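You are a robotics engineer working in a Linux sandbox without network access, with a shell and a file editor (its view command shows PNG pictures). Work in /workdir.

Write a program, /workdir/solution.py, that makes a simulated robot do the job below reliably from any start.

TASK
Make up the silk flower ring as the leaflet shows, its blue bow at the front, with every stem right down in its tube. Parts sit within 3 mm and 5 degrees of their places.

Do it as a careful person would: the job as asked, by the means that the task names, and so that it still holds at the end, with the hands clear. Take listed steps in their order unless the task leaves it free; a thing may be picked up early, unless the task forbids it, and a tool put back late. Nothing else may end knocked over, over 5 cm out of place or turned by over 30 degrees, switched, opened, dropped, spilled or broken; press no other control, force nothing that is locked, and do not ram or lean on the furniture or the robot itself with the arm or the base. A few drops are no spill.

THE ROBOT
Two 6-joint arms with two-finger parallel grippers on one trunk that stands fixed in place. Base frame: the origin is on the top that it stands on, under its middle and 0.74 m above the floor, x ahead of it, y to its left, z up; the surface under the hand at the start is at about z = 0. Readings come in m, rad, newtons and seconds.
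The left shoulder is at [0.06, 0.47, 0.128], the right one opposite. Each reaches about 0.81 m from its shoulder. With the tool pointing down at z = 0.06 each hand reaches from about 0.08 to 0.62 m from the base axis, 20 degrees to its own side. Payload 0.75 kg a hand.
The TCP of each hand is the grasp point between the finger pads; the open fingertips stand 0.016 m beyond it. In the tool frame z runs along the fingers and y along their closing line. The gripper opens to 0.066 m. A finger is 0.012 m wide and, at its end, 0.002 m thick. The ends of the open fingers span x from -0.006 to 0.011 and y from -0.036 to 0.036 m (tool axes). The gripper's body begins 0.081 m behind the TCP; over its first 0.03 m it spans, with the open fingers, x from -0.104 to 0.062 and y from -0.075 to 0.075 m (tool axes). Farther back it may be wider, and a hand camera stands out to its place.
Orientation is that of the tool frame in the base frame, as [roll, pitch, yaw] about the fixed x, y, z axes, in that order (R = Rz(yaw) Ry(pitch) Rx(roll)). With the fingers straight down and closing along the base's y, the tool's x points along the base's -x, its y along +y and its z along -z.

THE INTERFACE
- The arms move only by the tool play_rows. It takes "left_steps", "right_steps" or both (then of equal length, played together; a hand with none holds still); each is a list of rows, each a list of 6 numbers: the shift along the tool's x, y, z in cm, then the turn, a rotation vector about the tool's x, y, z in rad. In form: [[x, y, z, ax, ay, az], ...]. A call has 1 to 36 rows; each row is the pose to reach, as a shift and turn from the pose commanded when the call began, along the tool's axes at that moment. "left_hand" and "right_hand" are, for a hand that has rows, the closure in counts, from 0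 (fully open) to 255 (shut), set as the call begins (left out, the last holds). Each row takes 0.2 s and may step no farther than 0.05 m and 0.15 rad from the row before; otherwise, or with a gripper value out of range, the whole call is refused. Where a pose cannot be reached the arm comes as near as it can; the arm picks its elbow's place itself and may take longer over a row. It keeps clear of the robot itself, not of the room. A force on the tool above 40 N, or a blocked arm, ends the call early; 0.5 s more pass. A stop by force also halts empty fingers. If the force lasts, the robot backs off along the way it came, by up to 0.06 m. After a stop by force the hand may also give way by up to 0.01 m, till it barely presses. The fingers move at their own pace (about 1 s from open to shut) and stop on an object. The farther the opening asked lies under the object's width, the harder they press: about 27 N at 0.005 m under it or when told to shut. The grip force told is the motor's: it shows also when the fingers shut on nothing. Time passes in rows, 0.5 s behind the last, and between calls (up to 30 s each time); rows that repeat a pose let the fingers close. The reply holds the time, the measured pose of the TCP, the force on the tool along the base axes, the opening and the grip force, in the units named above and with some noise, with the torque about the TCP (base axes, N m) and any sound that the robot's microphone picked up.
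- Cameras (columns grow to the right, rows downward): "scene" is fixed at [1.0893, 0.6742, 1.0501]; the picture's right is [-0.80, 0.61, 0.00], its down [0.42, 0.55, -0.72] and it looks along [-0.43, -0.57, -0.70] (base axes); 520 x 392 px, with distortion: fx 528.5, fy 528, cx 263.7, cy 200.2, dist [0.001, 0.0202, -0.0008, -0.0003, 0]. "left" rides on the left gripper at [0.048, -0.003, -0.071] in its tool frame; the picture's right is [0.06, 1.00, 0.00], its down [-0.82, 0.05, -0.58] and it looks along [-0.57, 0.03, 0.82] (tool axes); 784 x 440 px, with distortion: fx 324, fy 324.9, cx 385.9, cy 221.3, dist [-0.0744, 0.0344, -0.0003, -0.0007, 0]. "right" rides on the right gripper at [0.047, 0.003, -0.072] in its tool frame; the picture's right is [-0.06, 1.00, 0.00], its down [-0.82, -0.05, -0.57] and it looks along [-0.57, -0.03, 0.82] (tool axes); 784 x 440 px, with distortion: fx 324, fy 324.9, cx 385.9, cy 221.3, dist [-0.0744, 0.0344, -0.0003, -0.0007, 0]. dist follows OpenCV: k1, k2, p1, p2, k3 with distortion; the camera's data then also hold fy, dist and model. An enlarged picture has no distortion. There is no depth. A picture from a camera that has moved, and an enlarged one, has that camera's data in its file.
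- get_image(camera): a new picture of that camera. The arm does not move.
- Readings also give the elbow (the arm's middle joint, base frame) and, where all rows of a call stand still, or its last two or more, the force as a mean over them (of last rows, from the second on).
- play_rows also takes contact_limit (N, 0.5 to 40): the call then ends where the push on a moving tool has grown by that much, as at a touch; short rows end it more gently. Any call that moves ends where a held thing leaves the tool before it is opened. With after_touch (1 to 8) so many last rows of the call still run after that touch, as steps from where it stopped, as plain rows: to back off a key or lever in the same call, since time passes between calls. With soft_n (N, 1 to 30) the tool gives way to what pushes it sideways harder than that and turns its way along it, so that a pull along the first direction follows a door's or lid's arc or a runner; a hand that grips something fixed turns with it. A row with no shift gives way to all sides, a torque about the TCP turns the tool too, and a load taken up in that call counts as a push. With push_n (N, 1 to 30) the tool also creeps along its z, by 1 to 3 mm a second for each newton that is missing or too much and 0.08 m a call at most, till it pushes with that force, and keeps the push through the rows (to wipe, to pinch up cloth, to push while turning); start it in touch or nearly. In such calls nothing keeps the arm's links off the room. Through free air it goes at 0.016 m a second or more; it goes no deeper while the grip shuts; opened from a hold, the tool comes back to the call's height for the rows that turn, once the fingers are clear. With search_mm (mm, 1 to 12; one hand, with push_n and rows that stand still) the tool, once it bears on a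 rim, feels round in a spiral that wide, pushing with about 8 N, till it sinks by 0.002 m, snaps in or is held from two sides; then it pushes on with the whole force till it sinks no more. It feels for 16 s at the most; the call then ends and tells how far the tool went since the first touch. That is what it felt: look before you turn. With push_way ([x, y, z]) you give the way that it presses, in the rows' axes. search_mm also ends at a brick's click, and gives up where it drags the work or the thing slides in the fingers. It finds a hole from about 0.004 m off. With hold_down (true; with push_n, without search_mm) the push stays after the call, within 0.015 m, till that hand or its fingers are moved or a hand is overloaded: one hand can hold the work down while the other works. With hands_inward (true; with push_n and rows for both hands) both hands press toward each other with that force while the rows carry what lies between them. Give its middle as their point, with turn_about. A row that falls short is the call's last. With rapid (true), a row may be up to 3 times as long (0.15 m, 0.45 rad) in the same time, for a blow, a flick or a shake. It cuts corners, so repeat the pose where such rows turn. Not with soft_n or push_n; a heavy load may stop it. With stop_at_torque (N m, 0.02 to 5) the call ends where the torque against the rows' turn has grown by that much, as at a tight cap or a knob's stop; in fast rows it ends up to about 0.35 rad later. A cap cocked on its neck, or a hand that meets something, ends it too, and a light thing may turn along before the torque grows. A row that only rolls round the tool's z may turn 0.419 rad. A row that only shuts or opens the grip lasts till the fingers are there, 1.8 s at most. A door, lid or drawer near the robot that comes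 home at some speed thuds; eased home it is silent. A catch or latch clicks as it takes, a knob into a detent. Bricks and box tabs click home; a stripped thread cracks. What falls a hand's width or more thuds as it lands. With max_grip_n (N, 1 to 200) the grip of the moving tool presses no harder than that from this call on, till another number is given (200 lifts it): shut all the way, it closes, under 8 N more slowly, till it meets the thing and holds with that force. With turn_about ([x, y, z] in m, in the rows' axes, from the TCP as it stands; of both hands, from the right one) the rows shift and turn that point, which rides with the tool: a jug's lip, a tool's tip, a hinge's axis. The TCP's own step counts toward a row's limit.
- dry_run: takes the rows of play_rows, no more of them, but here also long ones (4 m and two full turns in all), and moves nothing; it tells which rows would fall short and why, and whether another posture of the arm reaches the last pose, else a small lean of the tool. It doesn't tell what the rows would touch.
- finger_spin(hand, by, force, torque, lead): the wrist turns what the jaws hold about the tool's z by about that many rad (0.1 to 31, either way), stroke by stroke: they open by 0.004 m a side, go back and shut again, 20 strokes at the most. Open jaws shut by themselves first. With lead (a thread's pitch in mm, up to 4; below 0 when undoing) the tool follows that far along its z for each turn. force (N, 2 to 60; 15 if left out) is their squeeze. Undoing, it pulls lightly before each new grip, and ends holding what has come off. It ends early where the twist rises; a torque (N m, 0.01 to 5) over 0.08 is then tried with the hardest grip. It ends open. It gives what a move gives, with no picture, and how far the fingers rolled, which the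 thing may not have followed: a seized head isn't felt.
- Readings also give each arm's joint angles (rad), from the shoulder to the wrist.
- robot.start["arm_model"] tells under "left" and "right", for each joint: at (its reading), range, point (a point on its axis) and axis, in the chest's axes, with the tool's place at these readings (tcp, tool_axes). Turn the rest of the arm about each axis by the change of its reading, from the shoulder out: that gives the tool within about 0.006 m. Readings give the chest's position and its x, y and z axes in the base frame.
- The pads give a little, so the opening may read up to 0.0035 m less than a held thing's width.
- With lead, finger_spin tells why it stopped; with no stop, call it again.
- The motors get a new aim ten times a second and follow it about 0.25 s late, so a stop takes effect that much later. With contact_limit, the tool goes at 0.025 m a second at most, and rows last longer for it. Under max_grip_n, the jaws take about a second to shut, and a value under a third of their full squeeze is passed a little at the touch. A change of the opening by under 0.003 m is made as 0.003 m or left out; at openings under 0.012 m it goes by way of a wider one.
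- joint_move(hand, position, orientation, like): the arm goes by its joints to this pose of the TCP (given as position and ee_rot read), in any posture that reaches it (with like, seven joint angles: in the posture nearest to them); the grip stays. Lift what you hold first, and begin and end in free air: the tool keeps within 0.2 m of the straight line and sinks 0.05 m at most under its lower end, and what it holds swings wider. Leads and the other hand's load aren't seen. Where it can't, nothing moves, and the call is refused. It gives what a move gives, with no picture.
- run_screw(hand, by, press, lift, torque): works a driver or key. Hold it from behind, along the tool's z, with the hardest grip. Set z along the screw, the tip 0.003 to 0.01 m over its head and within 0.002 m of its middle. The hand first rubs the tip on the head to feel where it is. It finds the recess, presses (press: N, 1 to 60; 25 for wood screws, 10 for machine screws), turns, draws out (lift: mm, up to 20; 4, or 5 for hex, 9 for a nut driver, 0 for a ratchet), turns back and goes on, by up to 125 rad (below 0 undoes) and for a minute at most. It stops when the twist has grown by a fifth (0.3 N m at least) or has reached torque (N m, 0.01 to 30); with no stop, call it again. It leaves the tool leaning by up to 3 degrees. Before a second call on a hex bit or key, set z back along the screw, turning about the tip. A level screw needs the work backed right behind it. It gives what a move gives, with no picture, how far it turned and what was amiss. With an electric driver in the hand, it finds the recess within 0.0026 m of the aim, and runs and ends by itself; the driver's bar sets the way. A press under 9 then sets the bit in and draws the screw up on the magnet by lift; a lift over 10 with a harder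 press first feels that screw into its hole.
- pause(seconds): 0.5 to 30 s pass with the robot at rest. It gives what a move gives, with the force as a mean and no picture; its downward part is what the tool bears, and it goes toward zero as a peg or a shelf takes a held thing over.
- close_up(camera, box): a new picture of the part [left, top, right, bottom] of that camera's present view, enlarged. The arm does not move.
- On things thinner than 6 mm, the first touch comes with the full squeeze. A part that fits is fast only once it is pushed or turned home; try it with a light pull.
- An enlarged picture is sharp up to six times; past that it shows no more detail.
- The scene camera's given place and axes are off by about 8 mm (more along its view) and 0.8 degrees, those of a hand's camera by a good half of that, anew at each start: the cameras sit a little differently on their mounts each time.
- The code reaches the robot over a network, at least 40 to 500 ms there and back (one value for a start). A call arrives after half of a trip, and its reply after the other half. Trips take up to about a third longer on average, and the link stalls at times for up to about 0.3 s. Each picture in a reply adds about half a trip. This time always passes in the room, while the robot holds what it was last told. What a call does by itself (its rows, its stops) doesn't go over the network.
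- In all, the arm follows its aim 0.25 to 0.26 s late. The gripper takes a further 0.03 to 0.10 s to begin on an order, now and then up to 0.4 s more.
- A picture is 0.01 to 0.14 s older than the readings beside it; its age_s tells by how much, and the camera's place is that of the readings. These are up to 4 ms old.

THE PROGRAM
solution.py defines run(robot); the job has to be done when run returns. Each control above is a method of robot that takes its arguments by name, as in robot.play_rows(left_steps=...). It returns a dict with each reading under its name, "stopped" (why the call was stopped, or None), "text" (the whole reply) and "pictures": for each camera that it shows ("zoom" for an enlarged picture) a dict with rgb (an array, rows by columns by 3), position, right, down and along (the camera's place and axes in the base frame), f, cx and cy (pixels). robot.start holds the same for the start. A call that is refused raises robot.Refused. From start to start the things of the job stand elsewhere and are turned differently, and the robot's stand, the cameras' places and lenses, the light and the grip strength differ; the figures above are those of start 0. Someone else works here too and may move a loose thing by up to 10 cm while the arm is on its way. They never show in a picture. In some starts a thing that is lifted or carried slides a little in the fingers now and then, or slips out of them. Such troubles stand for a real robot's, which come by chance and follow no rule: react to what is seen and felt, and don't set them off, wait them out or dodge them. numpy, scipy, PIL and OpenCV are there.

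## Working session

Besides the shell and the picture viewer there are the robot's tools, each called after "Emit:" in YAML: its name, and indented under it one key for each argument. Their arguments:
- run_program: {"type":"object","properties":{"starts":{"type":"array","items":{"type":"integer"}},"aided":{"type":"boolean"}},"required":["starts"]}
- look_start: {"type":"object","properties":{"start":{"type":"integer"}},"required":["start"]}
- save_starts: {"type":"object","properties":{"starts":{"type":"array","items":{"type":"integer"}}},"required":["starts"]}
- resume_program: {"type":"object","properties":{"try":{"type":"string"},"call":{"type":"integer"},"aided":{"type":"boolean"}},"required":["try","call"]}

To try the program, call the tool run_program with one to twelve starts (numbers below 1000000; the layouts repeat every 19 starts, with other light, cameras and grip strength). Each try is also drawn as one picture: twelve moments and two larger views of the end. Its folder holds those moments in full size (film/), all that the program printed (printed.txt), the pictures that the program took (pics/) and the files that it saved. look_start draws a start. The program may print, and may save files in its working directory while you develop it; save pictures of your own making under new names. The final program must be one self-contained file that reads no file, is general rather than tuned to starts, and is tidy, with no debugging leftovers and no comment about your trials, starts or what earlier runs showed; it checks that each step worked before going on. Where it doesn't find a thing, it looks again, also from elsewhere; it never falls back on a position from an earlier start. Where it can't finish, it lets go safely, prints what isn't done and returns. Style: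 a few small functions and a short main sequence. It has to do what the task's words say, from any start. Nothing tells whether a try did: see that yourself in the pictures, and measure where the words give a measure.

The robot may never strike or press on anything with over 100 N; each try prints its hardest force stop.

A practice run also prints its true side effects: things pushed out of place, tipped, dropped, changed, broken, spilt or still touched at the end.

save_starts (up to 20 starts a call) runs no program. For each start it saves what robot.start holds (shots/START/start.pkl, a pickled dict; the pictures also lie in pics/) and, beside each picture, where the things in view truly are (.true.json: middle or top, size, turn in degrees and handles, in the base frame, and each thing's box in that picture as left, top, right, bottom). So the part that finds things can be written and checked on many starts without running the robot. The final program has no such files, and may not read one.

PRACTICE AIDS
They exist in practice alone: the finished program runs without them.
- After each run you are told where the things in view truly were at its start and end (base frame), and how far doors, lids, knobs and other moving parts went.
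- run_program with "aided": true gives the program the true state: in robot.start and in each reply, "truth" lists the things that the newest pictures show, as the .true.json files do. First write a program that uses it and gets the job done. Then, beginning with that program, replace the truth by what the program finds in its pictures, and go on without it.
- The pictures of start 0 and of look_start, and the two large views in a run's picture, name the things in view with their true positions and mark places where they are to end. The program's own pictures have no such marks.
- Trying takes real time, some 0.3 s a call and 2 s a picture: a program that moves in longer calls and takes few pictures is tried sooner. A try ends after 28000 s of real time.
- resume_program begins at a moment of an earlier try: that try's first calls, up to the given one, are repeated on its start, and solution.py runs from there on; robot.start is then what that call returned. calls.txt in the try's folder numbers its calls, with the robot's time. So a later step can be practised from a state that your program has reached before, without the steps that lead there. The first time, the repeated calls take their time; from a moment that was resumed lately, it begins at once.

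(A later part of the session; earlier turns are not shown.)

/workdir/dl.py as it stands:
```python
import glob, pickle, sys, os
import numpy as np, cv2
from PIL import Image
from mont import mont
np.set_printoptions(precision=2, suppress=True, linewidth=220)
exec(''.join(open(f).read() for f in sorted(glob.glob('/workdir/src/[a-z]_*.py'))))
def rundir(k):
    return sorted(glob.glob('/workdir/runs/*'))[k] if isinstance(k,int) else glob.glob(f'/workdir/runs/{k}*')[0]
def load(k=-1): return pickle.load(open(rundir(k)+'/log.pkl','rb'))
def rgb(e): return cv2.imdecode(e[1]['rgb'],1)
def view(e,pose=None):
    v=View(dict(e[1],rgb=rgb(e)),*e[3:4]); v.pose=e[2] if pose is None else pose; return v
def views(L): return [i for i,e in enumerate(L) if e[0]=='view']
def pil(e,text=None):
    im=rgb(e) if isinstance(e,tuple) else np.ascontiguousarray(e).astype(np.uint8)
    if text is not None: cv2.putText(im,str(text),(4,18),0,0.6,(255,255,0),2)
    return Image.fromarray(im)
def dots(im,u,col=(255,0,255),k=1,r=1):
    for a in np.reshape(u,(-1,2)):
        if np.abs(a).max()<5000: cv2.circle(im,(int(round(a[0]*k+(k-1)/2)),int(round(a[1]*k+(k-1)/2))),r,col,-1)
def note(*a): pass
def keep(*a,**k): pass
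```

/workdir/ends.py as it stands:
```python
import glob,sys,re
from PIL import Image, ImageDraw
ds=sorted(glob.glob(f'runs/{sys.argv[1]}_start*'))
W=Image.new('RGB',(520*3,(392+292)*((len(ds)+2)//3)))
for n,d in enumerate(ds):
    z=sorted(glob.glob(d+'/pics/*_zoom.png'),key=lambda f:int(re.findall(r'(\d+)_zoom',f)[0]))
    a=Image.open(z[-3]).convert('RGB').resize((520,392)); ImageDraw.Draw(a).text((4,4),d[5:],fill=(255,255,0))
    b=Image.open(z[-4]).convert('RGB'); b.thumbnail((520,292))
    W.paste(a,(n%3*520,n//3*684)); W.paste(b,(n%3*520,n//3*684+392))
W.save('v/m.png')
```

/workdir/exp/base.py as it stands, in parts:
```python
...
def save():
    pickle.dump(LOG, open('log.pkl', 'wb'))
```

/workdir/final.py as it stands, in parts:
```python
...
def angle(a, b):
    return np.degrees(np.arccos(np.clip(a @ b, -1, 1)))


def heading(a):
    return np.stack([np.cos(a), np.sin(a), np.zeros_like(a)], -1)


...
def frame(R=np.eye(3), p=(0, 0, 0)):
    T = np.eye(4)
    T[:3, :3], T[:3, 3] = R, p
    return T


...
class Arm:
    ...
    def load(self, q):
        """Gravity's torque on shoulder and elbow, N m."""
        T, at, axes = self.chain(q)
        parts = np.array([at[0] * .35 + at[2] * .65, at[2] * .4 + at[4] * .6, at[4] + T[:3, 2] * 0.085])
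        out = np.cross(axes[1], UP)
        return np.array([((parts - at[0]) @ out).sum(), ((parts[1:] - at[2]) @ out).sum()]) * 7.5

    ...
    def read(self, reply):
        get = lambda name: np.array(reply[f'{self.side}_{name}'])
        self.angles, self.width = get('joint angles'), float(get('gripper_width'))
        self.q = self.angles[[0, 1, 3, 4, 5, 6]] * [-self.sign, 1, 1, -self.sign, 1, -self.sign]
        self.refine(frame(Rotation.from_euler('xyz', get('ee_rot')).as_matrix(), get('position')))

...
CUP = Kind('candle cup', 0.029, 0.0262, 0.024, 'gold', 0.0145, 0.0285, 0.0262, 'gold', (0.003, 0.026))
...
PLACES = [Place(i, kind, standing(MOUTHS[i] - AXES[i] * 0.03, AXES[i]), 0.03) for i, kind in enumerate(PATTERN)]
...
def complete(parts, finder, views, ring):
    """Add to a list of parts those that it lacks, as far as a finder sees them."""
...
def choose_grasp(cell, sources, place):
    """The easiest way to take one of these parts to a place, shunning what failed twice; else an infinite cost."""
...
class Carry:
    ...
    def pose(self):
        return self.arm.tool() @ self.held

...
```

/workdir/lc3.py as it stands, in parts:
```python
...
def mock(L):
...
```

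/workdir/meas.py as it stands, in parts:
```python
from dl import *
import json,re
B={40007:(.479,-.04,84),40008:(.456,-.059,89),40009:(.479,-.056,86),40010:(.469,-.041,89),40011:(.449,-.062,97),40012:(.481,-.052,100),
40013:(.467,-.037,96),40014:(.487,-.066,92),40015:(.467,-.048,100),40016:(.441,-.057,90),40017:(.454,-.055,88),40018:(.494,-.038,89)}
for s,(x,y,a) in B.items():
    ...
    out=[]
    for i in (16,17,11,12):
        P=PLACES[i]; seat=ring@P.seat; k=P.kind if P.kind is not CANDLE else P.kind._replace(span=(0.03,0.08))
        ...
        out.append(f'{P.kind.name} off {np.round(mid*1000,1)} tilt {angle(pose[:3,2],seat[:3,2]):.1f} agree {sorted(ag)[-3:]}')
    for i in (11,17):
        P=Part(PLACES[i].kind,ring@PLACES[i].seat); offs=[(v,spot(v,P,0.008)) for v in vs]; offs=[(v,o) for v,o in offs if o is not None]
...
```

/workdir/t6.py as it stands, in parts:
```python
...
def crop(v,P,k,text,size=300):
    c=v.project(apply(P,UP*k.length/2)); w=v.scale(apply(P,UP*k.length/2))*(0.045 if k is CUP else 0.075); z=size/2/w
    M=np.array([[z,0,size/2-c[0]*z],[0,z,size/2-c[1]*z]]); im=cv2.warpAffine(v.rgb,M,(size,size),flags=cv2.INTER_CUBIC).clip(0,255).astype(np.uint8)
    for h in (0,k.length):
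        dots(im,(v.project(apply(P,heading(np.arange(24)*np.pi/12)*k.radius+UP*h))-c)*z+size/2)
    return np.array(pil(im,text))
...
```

View /workdir/v/m.png

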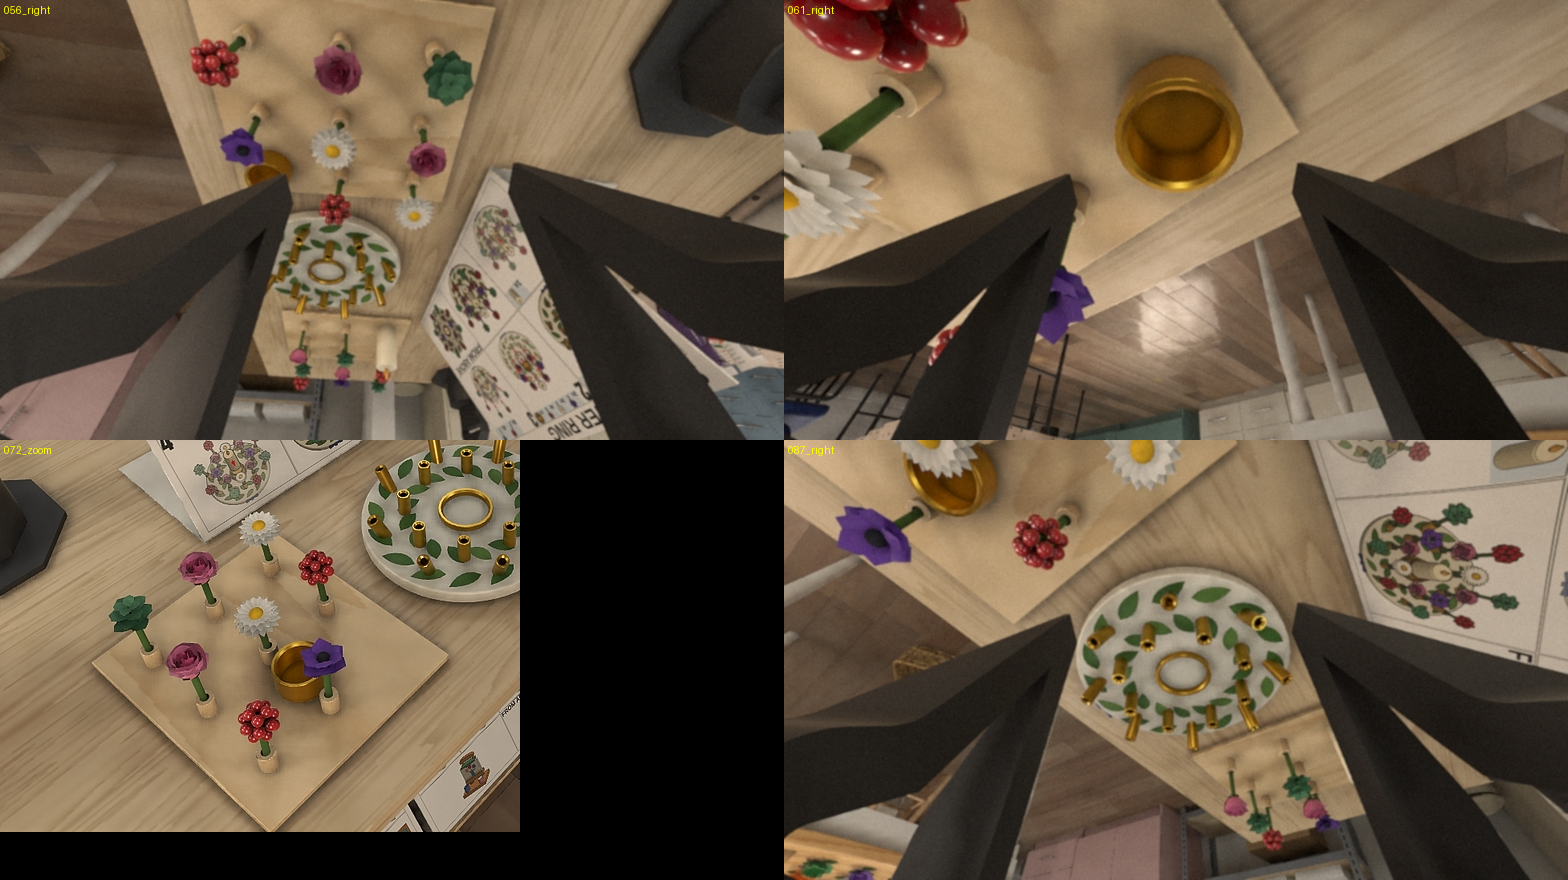

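```bash
cd /workdir && for f in runs/0{0,1,2}*/printed.txt; do d=$(dirname $f); grep -q DROPPED $d/notes.txt 2>/dev/null && continue; n=$(grep -c 'Looking again' $f); [ $n -gt 0 ] && echo "$d $n $(grep 'Looking again' $f | head -2 | cut -c15- | tr '\n' ';')"; done | tail -30; grep -l MOVED runs/*/notes.txt
cat > mv1.py <<'E'
from lc3 import *
def mock0(L):
    cell,_=mock(L); S=[e[1] for e in L if e[0]=='setup'][0]
    cell.parts=complete([],upright,[view(L[i],p) for i,p in zip(S['ids'],S['poses'])],S['ring']); return cell
if __name__=='__main__':
  rng=np.random.default_rng(3)
  for r in sys.argv[1:]:
    cell=mock0(load(r)); cup=[p for p in cell.parts if p.kind is CUP][0]; home=cup.pose[:3,3].copy(); n=0
    print(r,home,cell.ring[:3,3])
    while n<25:
        p=home+heading(rng.uniform(0,6.28))*rng.uniform(0.04,0.1)
        near=min(np.hypot(*(q.pose[:3,3]-p)[:2]) for q in cell.parts if q is not cup)
        if near<0.0262+0.009 or np.hypot(*(p-cell.ring[:3,3])[:2])<0.125+0.027: continue
        n+=1; cup.pose=frame(p=p); g=choose_grasp(cell,[cup],PLACES[16])
        print(np.round((p-home)[:2]*1000),'nearest pick',round(near*1000),'cost',round(g.cost,1),g.part and round(angle(g.held[:3,2],-Z)),flush=True)
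E
(python3 mv1.py 021_start30003 > o1.txt &  python3 mv1.py 020_start30015 > o2.txt; wait); paste o1.txt o2.txt | column -t -s$'\t'
```

```text
runs/014_start1008 6  the eucalyptus sprig does not go in; the eucalyptus sprig does not go in;
runs/014_start2012 1  the candle cup is not where it was seen;
runs/014_start4002 6  the candle does not go in; the candle does not go in;
runs/014_start5004 4  the candle is not where it was seen; the candle is not where it was seen;
runs/016_start10001 2  the rose is not between the fingers; the eucalyptus sprig is not between the fingers;
runs/016_start10002 7  the rose is not between the fingers; no rose can be taken to its place;
runs/016_start10003 9  the rose is not between the fingers; the berry sprig is not between the fingers;
runs/016_start10004 7  the rose is not between the fingers; no rose can be taken to its place;
runs/016_start10005 8  the rose is not between the fingers; the eucalyptus sprig is not between the fingers;
runs/016_start10006 7  the rose is not between the fingers; no rose can be taken to its place;
runs/017_start10003 1  the candle cup is not where it was seen;
runs/017_start11002 1  stopped in row 5 (right hand): the held thing left the tool; the commanded pose is now the measured one;
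runs/018_start11007 1  stopped in row 6 (left hand): the held thing left the tool; the commanded pose is now the measured one;
runs/018_start11008 6  the candle is not where it was seen; the candle is not where it was seen;
runs/020_start30006 1  the candle cup is not where it was seen;
runs/020_start30015 6  stopped in row 4 (left hand): the held thing left the tool; the commanded pose is now the measured one; no candle can be taken to its place;
runs/025_start40009 1  the candle cup is not between the fingers;
runs/021_start30003/notes.txtbash: column: command not found
```

```bash
cd /workdir && paste o1.txt o2.txt; for r in 014_start2012 017_start10003 020_start30006; do echo $r; grep 'JOB 16' runs/$r/notes.txt; done
```

```text
021_start30003 [ 0.54 -0.27  0.01] [ 0.42 -0.06  0.  ]	020_start30015 [ 0.54 -0.25  0.01] [ 0.47 -0.05  0.  ]
[47. 28.] nearest pick 114 cost 1.5 10	[47. 28.] nearest pick 112 cost 1.6 10
[55. 37.] nearest pick 126 cost 1.3 15	[55. 37.] nearest pick 123 cost 1.4 15
[-49.   7.] nearest pick 40 cost 7.8 20	[-49.   7.] nearest pick 40 cost 8.9 15
[-55.  45.] nearest pick 55 cost 7.0 15	[-55.  45.] nearest pick 59 cost 6.1 15
[-68.  32.] nearest pick 37 cost 8.8 15	[-68.  32.] nearest pick 41 cost 8.3 10
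[-17.  77.] nearest pick 105 cost 2.8 15	[98.  1.] nearest pick 122 cost 1.2 15
[98.  1.] nearest pick 127 cost 1.2 20	[-18.  56.] nearest pick 93 cost 5.2 30
[-18.  56.] nearest pick 90 cost 5.5 30	[ 58. -47.] nearest pick 63 cost 11.0 10
[ 58. -47.] nearest pick 68 cost 6.9 10	[81. 16.] nearest pick 120 cost 1.3 15
[81. 16.] nearest pick 124 cost 1.3 20	[-32.  32.] nearest pick 67 cost 5.1 10
[-32.  32.] nearest pick 65 cost 8.4 10	[21. 75.] nearest pick 134 cost 3.4 10
[-51. -81.] nearest pick 41 cost 13.9 15	[ 38. -70.] nearest pick 36 cost 8.2 25
[21. 75.] nearest pick 132 cost 1.2 20	[-37. -81.] nearest pick 39 cost 10.2 10
[-25.  81.] nearest pick 102 cost 3.2 25	[-77.  37.] nearest pick 43 cost 6.1 15
[ 38. -70.] nearest pick 42 cost 10.0 25	[ 33. -32.] nearest pick 53 cost 6.3 10
[-77.  37.] nearest pick 38 cost 6.1 15	[ 37. -52.] nearest pick 42 cost 12.7 20
[ 33. -32.] nearest pick 56 cost 6.2 15	[-48.   6.] nearest pick 41 cost 9.7 15
[ 37. -52.] nearest pick 47 cost 13.6 25	[ 39. -41.] nearest pick 50 cost 12.8 10
[-48.   6.] nearest pick 41 cost 7.8 20	[-39. -34.] nearest pick 56 cost 9.6 10
[ 39. -41.] nearest pick 54 cost 11.5 15	[36. 77.] nearest pick 148 cost 3.2 10
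[-59. -24.] nearest pick 39 cost 11.8 20	[ 46. -25.] nearest pick 66 cost 6.2 10
[-39. -34.] nearest pick 54 cost 14.0 15	[ 30. -40.] nearest pick 44 cost 9.8 10
[36. 77.] nearest pick 146 cost 1.2 20	[ 75. -17.] nearest pick 93 cost 1.9 10
[ 46. -25.] nearest pick 70 cost 6.2 10	[59. 21.] nearest pick 111 cost 1.5 10
[ 30. -40.] nearest pick 48 cost 10.0 10	[44. 26.] nearest pick 109 cost 1.7 20
014_start2012
[83] JOB 16 16 candle cup right 10 8.61 [ 568.53 -256.89    9.76]
[132] JOB 16 16 candle cup right 10 13.22 [ 525.58 -295.08   10.56]
017_start10003
[96] JOB 16 16 candle cup right 30 8.05 [ 559.8  -268.01    9.43]
[155] JOB 16 16 candle cup right 25 15.5 [ 517.69 -302.82   11.16]
020_start30006
[96] JOB 16 16 candle cup right 35 10.53 [ 536.22 -288.78    9.83]
[155] JOB 16 16 candle cup right 20 23.76 [ 479.93 -336.08    9.61]
```

Emit:
run_program:
  starts: [40019,40020,40021,40022,40023,40024,40025]

```text
start 40019: the program ran to its end; ended at 903 s after 545 calls; force stops 0; side effects: none; picture: runs/027_start40019/film.png
truly, at the start (base frame, m): flower ring base middle [0.499, -0.024, 0.027], turned 90.0 degrees; silk daisy pick middle [0.459, -0.349, 0.05], turned 88.0 degrees; silk rose pick middle [0.557, 0.176, 0.054], turned 91.0 degrees; silk anemone pick middle [0.46, 0.328, 0.052], turned 91.0 degrees; silk rose pick middle [0.453, -0.426, 0.054], turned 88.0 degrees; silk daisy pick middle [0.371, -0.268, 0.05], turned 88.0 degrees; silk rose pick middle [0.463, 0.253, 0.054], turned 91.0 degrees; silk anemone pick middle [0.547, -0.348, 0.052], turned 88.0 degrees; silk rose pick middle [0.369, -0.347, 0.054], turned 88.0 degrees; eucalyptus sprig middle [0.463, 0.172, 0.054], turned 91.0 degrees; berry sprig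 middle [0.548, -0.427, 0.055], turned 88.0 degrees; eucalyptus sprig middle [0.363, -0.423, 0.054], turned 88.0 degrees; berry sprig middle [0.554, 0.332, 0.055], turned 91.0 degrees; eucalyptus sprig middle [0.37, 0.327, 0.054], turned 91.0 degrees; berry sprig middle [0.461, -0.272, 0.055], turned 88.0 degrees; eucalyptus sprig middle [0.552, 0.252, 0.054], turned 91.0 degrees
truly, at the end (base frame, m): flower ring base middle [0.499, -0.024, 0.027], turned 90.0 degrees; silk daisy pick middle [0.423, -0.023, 0.061], turned 167.0 degrees; silk rose pick middle [0.549, 0.027, 0.065], turned 110.0 degrees; silk anemone pick middle [0.498, 0.049, 0.063], turned 111.0 degrees; silk rose pick middle [0.549, -0.076, 0.065], turned 119.0 degrees; silk daisy pick middle [0.57, -0.025, 0.061], turned 126.0 degrees; silk rose pick middle [0.445, 0.026, 0.065], turned 86.0 degrees; silk anemone pick middle [0.496, -0.098, 0.063], turned 84.0 degrees; silk rose pick middle [0.445, -0.077, 0.065], turned 96.0 degrees; eucalyptus sprig middle [0.543, 0.087, 0.064], turned 104.0 degrees; berry sprig middle [0.543, -0.136, 0.065], turned 101.0 degrees; eucalyptus sprig middle [0.608, -0.071, 0.064], turned 57.0 degrees; berry sprig middle [0.609, 0.021, 0.065], turned 123.0 degrees; eucalyptus sprig middle [0.386, 0.022, 0.064], turned 47.0 degrees; berry sprig middle [0.385, -0.07, 0.065], turned 124.0 degrees; eucalyptus sprig middle [0.45, -0.135, 0.064], turned 0.0 degrees
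The flower ring is made up.

start 40020: the program ran to its end; ended at 981 s after 530 calls; force stops 0; side effects: none; picture: runs/027_start40020/film.png
truly, at the start (base frame, m): flower ring base middle [0.449, -0.068, 0.027], turned 93.0 degrees; silk daisy pick middle [0.462, -0.343, 0.05], turned 90.0 degrees; silk rose pick middle [0.538, 0.159, 0.054], turned 84.0 degrees; silk anemone pick middle [0.46, 0.321, 0.052], turned 84.0 degrees; silk rose pick middle [0.459, -0.42, 0.054], turned 90.0 degrees; silk daisy pick middle [0.372, -0.265, 0.05], turned 90.0 degrees; silk rose pick middle [0.454, 0.247, 0.054], turned 84.0 degrees; silk anemone pick middle [0.55, -0.339, 0.052], turned 90.0 degrees; silk rose pick middle [0.372, -0.343, 0.054], turned 90.0 degrees; eucalyptus sprig middle [0.445, 0.166, 0.054], turned 84.0 degrees; berry sprig middle [0.553, -0.418, 0.055], turned 90.0 degrees; eucalyptus sprig middle [0.369, -0.42, 0.054], turned 90.0 degrees; berry sprig middle [0.554, 0.314, 0.055], turned 84.0 degrees; eucalyptus sprig middle [0.371, 0.331, 0.054], turned 84.0 degrees; berry sprig middle [0.462, -0.265, 0.055], turned 90.0 degrees; eucalyptus sprig middle [0.542, 0.235, 0.054], turned 84.0 degrees
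truly, at the end (base frame, m): flower ring base middle [0.449, -0.068, 0.027], turned 93.0 degrees; silk daisy pick middle [0.374, -0.072, 0.061], turned 172.0 degrees; silk rose pick middle [0.496, -0.014, 0.065], turned 39.0 degrees; silk anemone pick middle [0.444, 0.005, 0.063], turned 114.0 degrees; silk rose pick middle [0.501, -0.117, 0.065], turned 124.0 degrees; silk daisy pick middle [0.52, -0.064, 0.061], turned 84.0 degrees; silk rose pick middle [0.393, -0.02, 0.065], turned 75.0 degrees; silk anemone pick middle [0.451, -0.141, 0.063], turned 102.0 degrees; silk rose pick middle [0.398, -0.121, 0.065], turned 131.0 degrees; eucalyptus sprig middle [0.406, -0.181, 0.064], turned -24.0 degrees; berry sprig middle [0.337, -0.12, 0.065], turned 172.0 degrees; eucalyptus sprig middle [0.559, -0.109, 0.064], turned 90.0 degrees; berry sprig middle [0.556, -0.017, 0.065], turned 107.0 degrees; eucalyptus sprig middle [0.333, -0.028, 0.064], turned 19.0 degrees; berry sprig middle [0.498, -0.178, 0.065], turned 79.0 degrees; eucalyptus sprig middle [0.487, 0.045, 0.064], turned 83.0 degrees
The flower ring is made up.

start 40021: the program ran to its end; ended at 1003 s after 509 calls; force stops 0; side effects: none; picture: runs/027_start40021/film.png
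truly, at the start (base frame, m): flower ring base middle [0.49, -0.035, 0.027], turned 94.0 degrees; silk daisy pick middle [0.46, -0.359, 0.05], turned 89.0 degrees; silk rose pick middle [0.538, 0.18, 0.054], turned 95.0 degrees; silk anemone pick middle [0.431, 0.325, 0.052], turned 95.0 degrees; silk rose pick middle [0.455, -0.436, 0.054], turned 89.0 degrees; silk daisy pick middle [0.372, -0.279, 0.05], turned 89.0 degrees; silk rose pick middle [0.438, 0.251, 0.054], turned 95.0 degrees; silk anemone pick middle [0.548, -0.357, 0.052], turned 89.0 degrees; silk rose pick middle [0.37, -0.357, 0.054], turned 89.0 degrees; eucalyptus sprig middle [0.444, 0.17, 0.054], turned 95.0 degrees; berry sprig middle [0.549, -0.436, 0.055], turned 89.0 degrees; eucalyptus sprig middle [0.365, -0.434, 0.054], turned 89.0 degrees; berry sprig middle [0.525, 0.335, 0.055], turned 95.0 degrees; eucalyptus sprig middle [0.341, 0.318, 0.054], turned 95.0 degrees; berry sprig middle [0.462, -0.281, 0.055], turned 89.0 degrees; eucalyptus sprig middle [0.527, 0.255, 0.054], turned 95.0 degrees
truly, at the end (base frame, m): flower ring base middle [0.49, -0.035, 0.027], turned 94.0 degrees; silk daisy pick middle [0.414, -0.04, 0.061], turned 170.0 degrees; silk rose pick middle [0.536, 0.019, 0.065], turned 98.0 degrees; silk anemone pick middle [0.484, 0.037, 0.063], turned 117.0 degrees; silk rose pick middle [0.544, -0.083, 0.065], turned 118.0 degrees; silk daisy pick middle [0.559, -0.03, 0.061], turned 70.0 degrees; silk rose pick middle [0.434, 0.012, 0.065], turned 76.0 degrees; silk anemone pick middle [0.494, -0.107, 0.063], turned 86.0 degrees; silk rose pick middle [0.44, -0.09, 0.065], turned 130.0 degrees; eucalyptus sprig middle [0.45, -0.149, 0.064], turned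 0.0 degrees; berry sprig middle [0.542, -0.143, 0.065], turned 105.0 degrees; eucalyptus sprig middle [0.602, -0.073, 0.064], turned 174.0 degrees; berry sprig middle [0.596, 0.019, 0.065], turned 139.0 degrees; eucalyptus sprig middle [0.374, 0.003, 0.064], turned 60.0 degrees; berry sprig middle [0.38, -0.089, 0.065], turned 117.0 degrees; eucalyptus sprig middle [0.526, 0.079, 0.064], turned 96.0 degrees
The flower ring is made up.

start 40022: the program ran to its end; ended at 899 s after 495 calls; force stops 0; side effects: none; picture: runs/027_start40022/film.png
truly, at the start (base frame, m): flower ring base middle [0.457, -0.033, 0.027], turned 86.0 degrees; silk daisy pick middle [0.476, -0.356, 0.05], turned 92.0 degrees; silk rose pick middle [0.546, 0.168, 0.054], turned 86.0 degrees; silk anemone pick middle [0.463, 0.328, 0.052], turned 86.0 degrees; silk rose pick middle [0.476, -0.433, 0.054], turned 92.0 degrees; silk daisy pick middle [0.383, -0.282, 0.05], turned 92.0 degrees; silk rose pick middle [0.459, 0.254, 0.054], turned 86.0 degrees; silk anemone pick middle [0.564, -0.349, 0.052], turned 92.0 degrees; silk rose pick middle [0.386, -0.36, 0.054], turned 92.0 degrees; eucalyptus sprig middle [0.452, 0.172, 0.054], turned 86.0 degrees; berry sprig middle [0.57, -0.428, 0.055], turned 92.0 degrees; eucalyptus sprig middle [0.386, -0.437, 0.054], turned 92.0 degrees; berry sprig middle [0.556, 0.324, 0.055], turned 86.0 degrees; eucalyptus sprig middle [0.373, 0.334, 0.054], turned 86.0 degrees; berry sprig middle [0.473, -0.279, 0.055], turned 92.0 degrees; eucalyptus sprig middle [0.547, 0.245, 0.054], turned 86.0 degrees
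truly, at the end (base frame, m): flower ring base middle [0.457, -0.033, 0.027], turned 86.0 degrees; silk daisy pick middle [0.528, -0.038, 0.061], turned 139.0 degrees; silk rose pick middle [0.51, 0.015, 0.065], turned 43.0 degrees; silk anemone pick middle [0.46, 0.039, 0.063], turned 105.0 degrees; silk rose pick middle [0.503, -0.088, 0.065], turned 128.0 degrees; silk daisy pick middle [0.382, -0.028, 0.061], turned 153.0 degrees; silk rose pick middle [0.406, 0.02, 0.065], turned 79.0 degrees; silk anemone pick middle [0.45, -0.106, 0.063], turned 76.0 degrees; silk rose pick middle [0.4, -0.081, 0.065], turned 139.0 degrees; eucalyptus sprig middle [0.508, 0.075, 0.064], turned 100.0 degrees; berry sprig middle [0.494, -0.148, 0.065], turned 113.0 degrees; eucalyptus sprig middle [0.563, -0.086, 0.064], turned 141.0 degrees; berry sprig middle [0.569, 0.006, 0.065], turned 105.0 degrees; eucalyptus sprig middle [0.347, 0.02, 0.064], turned 22.0 degrees; berry sprig middle [0.34, -0.072, 0.065], turned 165.0 degrees; eucalyptus sprig middle [0.402, -0.141, 0.064], turned 85.0 degrees
The flower ring is made up.

start 40023: the program ran to its end; ended at 1046 s after 528 calls; force stops 0; side effects: none; picture: runs/027_start40023/film.png
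truly, at the start (base frame, m): flower ring base middle [0.5, -0.05, 0.027], turned 82.0 degrees; silk daisy pick middle [0.47, -0.356, 0.05], turned 96.0 degrees; silk rose pick middle [0.554, 0.17, 0.054], turned 89.0 degrees; silk anemone pick middle [0.462, 0.325, 0.052], turned 89.0 degrees; silk rose pick middle [0.475, -0.432, 0.054], turned 96.0 degrees; silk daisy pick middle [0.372, -0.287, 0.05], turned 96.0 degrees; silk rose pick middle [0.462, 0.25, 0.054], turned 89.0 degrees; silk anemone pick middle [0.557, -0.342, 0.052], turned 96.0 degrees; silk rose pick middle [0.381, -0.365, 0.054], turned 96.0 degrees; eucalyptus sprig middle [0.46, 0.169, 0.054], turned 89.0 degrees; berry sprig middle [0.569, -0.421, 0.055], turned 96.0 degrees; eucalyptus sprig middle [0.386, -0.442, 0.054], turned 96.0 degrees; berry sprig middle [0.556, 0.326, 0.055], turned 89.0 degrees; eucalyptus sprig middle [0.372, 0.326, 0.054], turned 89.0 degrees; berry sprig middle [0.462, -0.278, 0.055], turned 96.0 degrees; eucalyptus sprig middle [0.551, 0.246, 0.054], turned 89.0 degrees
truly, at the end (base frame, m): flower ring base middle [0.5, -0.05, 0.027], turned 82.0 degrees; silk daisy pick middle [0.569, -0.06, 0.061], turned 133.0 degrees; silk rose pick middle [0.556, -0.007, 0.065], turned 92.0 degrees; silk anemone pick middle [0.508, 0.024, 0.063], turned 94.0 degrees; silk rose pick middle [0.542, -0.108, 0.065], turned 126.0 degrees; silk daisy pick middle [0.424, -0.039, 0.061], turned 144.0 degrees; silk rose pick middle [0.454, 0.009, 0.065], turned 83.0 degrees; silk anemone pick middle [0.487, -0.123, 0.063], turned 75.0 degrees; silk rose pick middle [0.439, -0.092, 0.065], turned 136.0 degrees; eucalyptus sprig middle [0.435, -0.153, 0.064], turned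 -19.0 degrees; berry sprig middle [0.527, -0.167, 0.065], turned 117.0 degrees; eucalyptus sprig middle [0.6, -0.111, 0.064], turned 136.0 degrees; berry sprig middle [0.614, -0.02, 0.065], turned 135.0 degrees; eucalyptus sprig middle [0.394, 0.012, 0.064], turned 45.0 degrees; berry sprig middle [0.38, -0.08, 0.065], turned 137.0 degrees; eucalyptus sprig middle [0.558, 0.054, 0.064], turned 88.0 degrees
The flower ring is made up.

start 40024: the program ran to its end; ended at 1088 s after 534 calls; force stops 0; side effects: none; picture: runs/027_start40024/film.png
truly, at the start (base frame, m): flower ring base middle [0.457, -0.05, 0.027], turned 102.0 degrees; silk daisy pick middle [0.47, -0.36, 0.05], turned 92.0 degrees; silk rose pick middle [0.553, 0.167, 0.054], turned 92.0 degrees; silk anemone pick middle [0.454, 0.318, 0.052], turned 92.0 degrees; silk rose pick middle [0.469, -0.438, 0.054], turned 92.0 degrees; silk daisy pick middle [0.377, -0.286, 0.05], turned 92.0 degrees; silk rose pick middle [0.457, 0.243, 0.054], turned 92.0 degrees; silk anemone pick middle [0.558, -0.353, 0.052], turned 92.0 degrees; silk rose pick middle [0.38, -0.364, 0.054], turned 92.0 degrees; eucalyptus sprig middle [0.459, 0.162, 0.054], turned 92.0 degrees; berry sprig middle [0.564, -0.432, 0.055], turned 92.0 degrees; eucalyptus sprig middle [0.38, -0.441, 0.054], turned 92.0 degrees; berry sprig middle [0.548, 0.323, 0.055], turned 92.0 degrees; eucalyptus sprig middle [0.364, 0.315, 0.054], turned 92.0 degrees; berry sprig middle [0.467, -0.283, 0.055], turned 92.0 degrees; eucalyptus sprig middle [0.546, 0.243, 0.054], turned 92.0 degrees
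truly, at the end (base frame, m): flower ring base middle [0.457, -0.05, 0.027], turned 102.0 degrees; silk daisy pick middle [0.526, -0.036, 0.061], turned 139.0 degrees; silk rose pick middle [0.493, 0.012, 0.065], turned 90.0 degrees; silk anemone pick middle [0.44, 0.022, 0.063], turned 122.0 degrees; silk rose pick middle [0.516, -0.09, 0.065], turned 141.0 degrees; silk daisy pick middle [0.383, -0.067, 0.061], turned 157.0 degrees; silk rose pick middle [0.393, -0.011, 0.065], turned 81.0 degrees; silk anemone pick middle [0.469, -0.121, 0.063], turned 86.0 degrees; silk rose pick middle [0.413, -0.111, 0.065], turned 133.0 degrees; eucalyptus sprig middle [0.476, 0.067, 0.064], turned 102.0 degrees; berry sprig middle [0.354, -0.119, 0.065], turned 119.0 degrees; eucalyptus sprig middle [0.572, -0.073, 0.064], turned 89.0 degrees; berry sprig middle [0.554, 0.017, 0.065], turned 114.0 degrees; eucalyptus sprig middle [0.336, -0.028, 0.064], turned 28.0 degrees; berry sprig middle [0.523, -0.15, 0.065], turned 87.0 degrees; eucalyptus sprig middle [0.432, -0.169, 0.064], turned -36.0 degrees
The flower ring is made up.

start 40025: the program ran to its end; ended at 879 s after 522 calls; force stops 0; side effects: none; picture: runs/027_start40025/film.png
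truly, at the start (base frame, m): flower ring base middle [0.447, -0.062, 0.027], turned 88.0 degrees; silk daisy pick middle [0.459, -0.352, 0.05], turned 90.0 degrees; silk rose pick middle [0.538, 0.183, 0.054], turned 93.0 degrees; silk anemone pick middle [0.435, 0.331, 0.052], turned 93.0 degrees; silk rose pick middle [0.456, -0.429, 0.054], turned 90.0 degrees; silk daisy pick middle [0.369, -0.274, 0.05], turned 90.0 degrees; silk rose pick middle [0.441, 0.256, 0.054], turned 93.0 degrees; silk anemone pick middle [0.547, -0.348, 0.052], turned 90.0 degrees; silk rose pick middle [0.369, -0.352, 0.054], turned 90.0 degrees; eucalyptus sprig middle [0.444, 0.175, 0.054], turned 93.0 degrees; berry sprig middle [0.55, -0.427, 0.055], turned 90.0 degrees; eucalyptus sprig middle [0.366, -0.429, 0.054], turned 90.0 degrees; berry sprig middle [0.529, 0.338, 0.055], turned 93.0 degrees; eucalyptus sprig middle [0.345, 0.326, 0.054], turned 93.0 degrees; berry sprig middle [0.459, -0.274, 0.055], turned 90.0 degrees; eucalyptus sprig middle [0.53, 0.258, 0.054], turned 93.0 degrees
truly, at the end (base frame, m): flower ring base middle [0.447, -0.062, 0.027], turned 88.0 degrees; silk daisy pick middle [0.518, -0.065, 0.061], turned 131.0 degrees; silk rose pick middle [0.499, -0.013, 0.065], turned 92.0 degrees; silk anemone pick middle [0.449, 0.011, 0.063], turned 110.0 degrees; silk rose pick middle [0.495, -0.115, 0.065], turned 123.0 degrees; silk daisy pick middle [0.372, -0.059, 0.061], turned 141.0 degrees; silk rose pick middle [0.396, -0.009, 0.065], turned 83.0 degrees; silk anemone pick middle [0.443, -0.135, 0.063], turned 72.0 degrees; silk rose pick middle [0.393, -0.112, 0.065], turned 132.0 degrees; eucalyptus sprig middle [0.495, 0.047, 0.064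], turned 105.0 degrees; berry sprig middle [0.331, -0.104, 0.065], turned 164.0 degrees; eucalyptus sprig middle [0.554, -0.113, 0.064], turned 119.0 degrees; berry sprig middle [0.558, -0.021, 0.065], turned 131.0 degrees; eucalyptus sprig middle [0.336, -0.012, 0.064], turned 34.0 degrees; berry sprig middle [0.486, -0.176, 0.065], turned 82.0 degrees; eucalyptus sprig middle [0.394, -0.171, 0.064], turned 1.0 degrees
The flower ring is made up.
```

```bash
cd /workdir && python3 ends.py 027 && python3 - <<'E'
from PIL import Image
a=Image.open('v/m.png'); W=Image.new('RGB',(1560,392*3))
for r in range(3): W.paste(a.crop((0,684*r,1560,684*r+392)),(0,392*r))
W.resize((1170,882)).save('v/m.png')
import re
s=open('meas.py').read()
s='from dl import *\nimport json,re\nB={40019:(.499,-.024,90),40020:(.449,-.068,93),40021:(.49,-.035,94),40022:(.457,-.033,86),40023:(.5,-.05,82),40024:(.457,-.05,102),40025:(.447,-.062,88)}\nfor s,'+s.split('for s,',1)[1]
s=s.replace('02[56]','027').replace('for i in (11,17)','for i in (10,17)').replace('(16,17,11,12)','(17,)')
open('meas3.py','w').write(s)
E
python3 meas3.py; cmp solution.py runs/027_start40025/solution.py && cmp solution.py final.py && echo same
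```

```text
40019 10 candle off [0.7 0.9 0. ] tilt 0.4 agree [15, 15, 22] | berry sprig top along axis 2.4 (8) | candle top along axis 1.7 (9)
40020 9 candle off [ 0.6 -0.6  0. ] tilt 0.1 agree [14, 15, 16] | berry sprig top along axis 2.1 (9) | candle top along axis 1.4 (8)
40021 10 candle off [ 0.3 -0.6  0. ] tilt 0.1 agree [15, 15, 22] | berry sprig top along axis 2.7 (7) | candle top along axis 0.8 (9)
40022 9 candle off [-0.  -0.7  0. ] tilt 0.6 agree [13, 15, 16] | berry sprig top along axis 1.3 (9) | candle top along axis 1.1 (8)
40023 10 candle off [0.5 0.  0. ] tilt 0.4 agree [13, 14, 16] | berry sprig top along axis 1.9 (8) | candle top along axis 1.7 (8)
40024 9 candle off [ 1.1 -0.9  0. ] tilt 0.8 agree [16, 19, 21] | berry sprig top along axis 3.0 (8) | candle top along axis 1.7 (9)
40025 9 candle off [ 0.8 -0.8  0. ] tilt 0.2 agree [13, 16, 23] | berry sprig top along axis 1.6 (8) | candle top along axis 1.0 (8)
same
```

View /workdir/v/m.png

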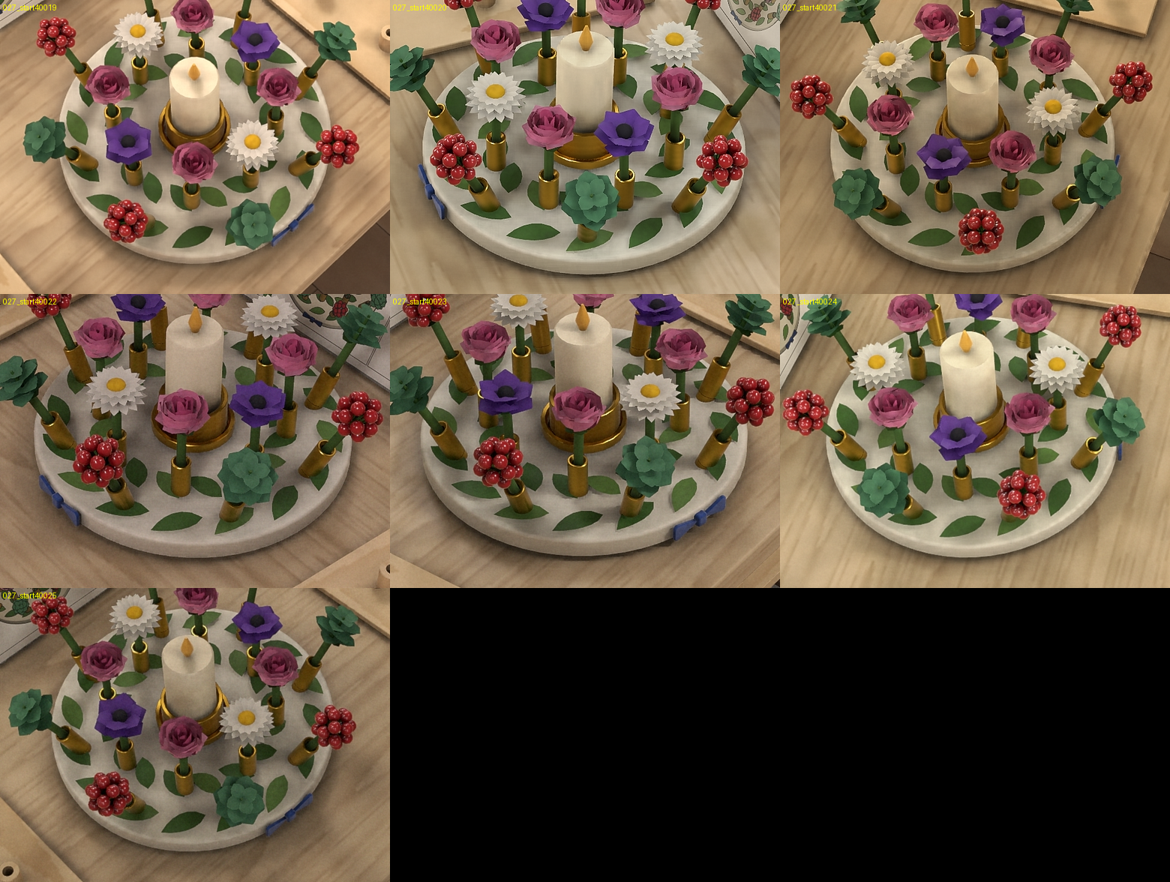

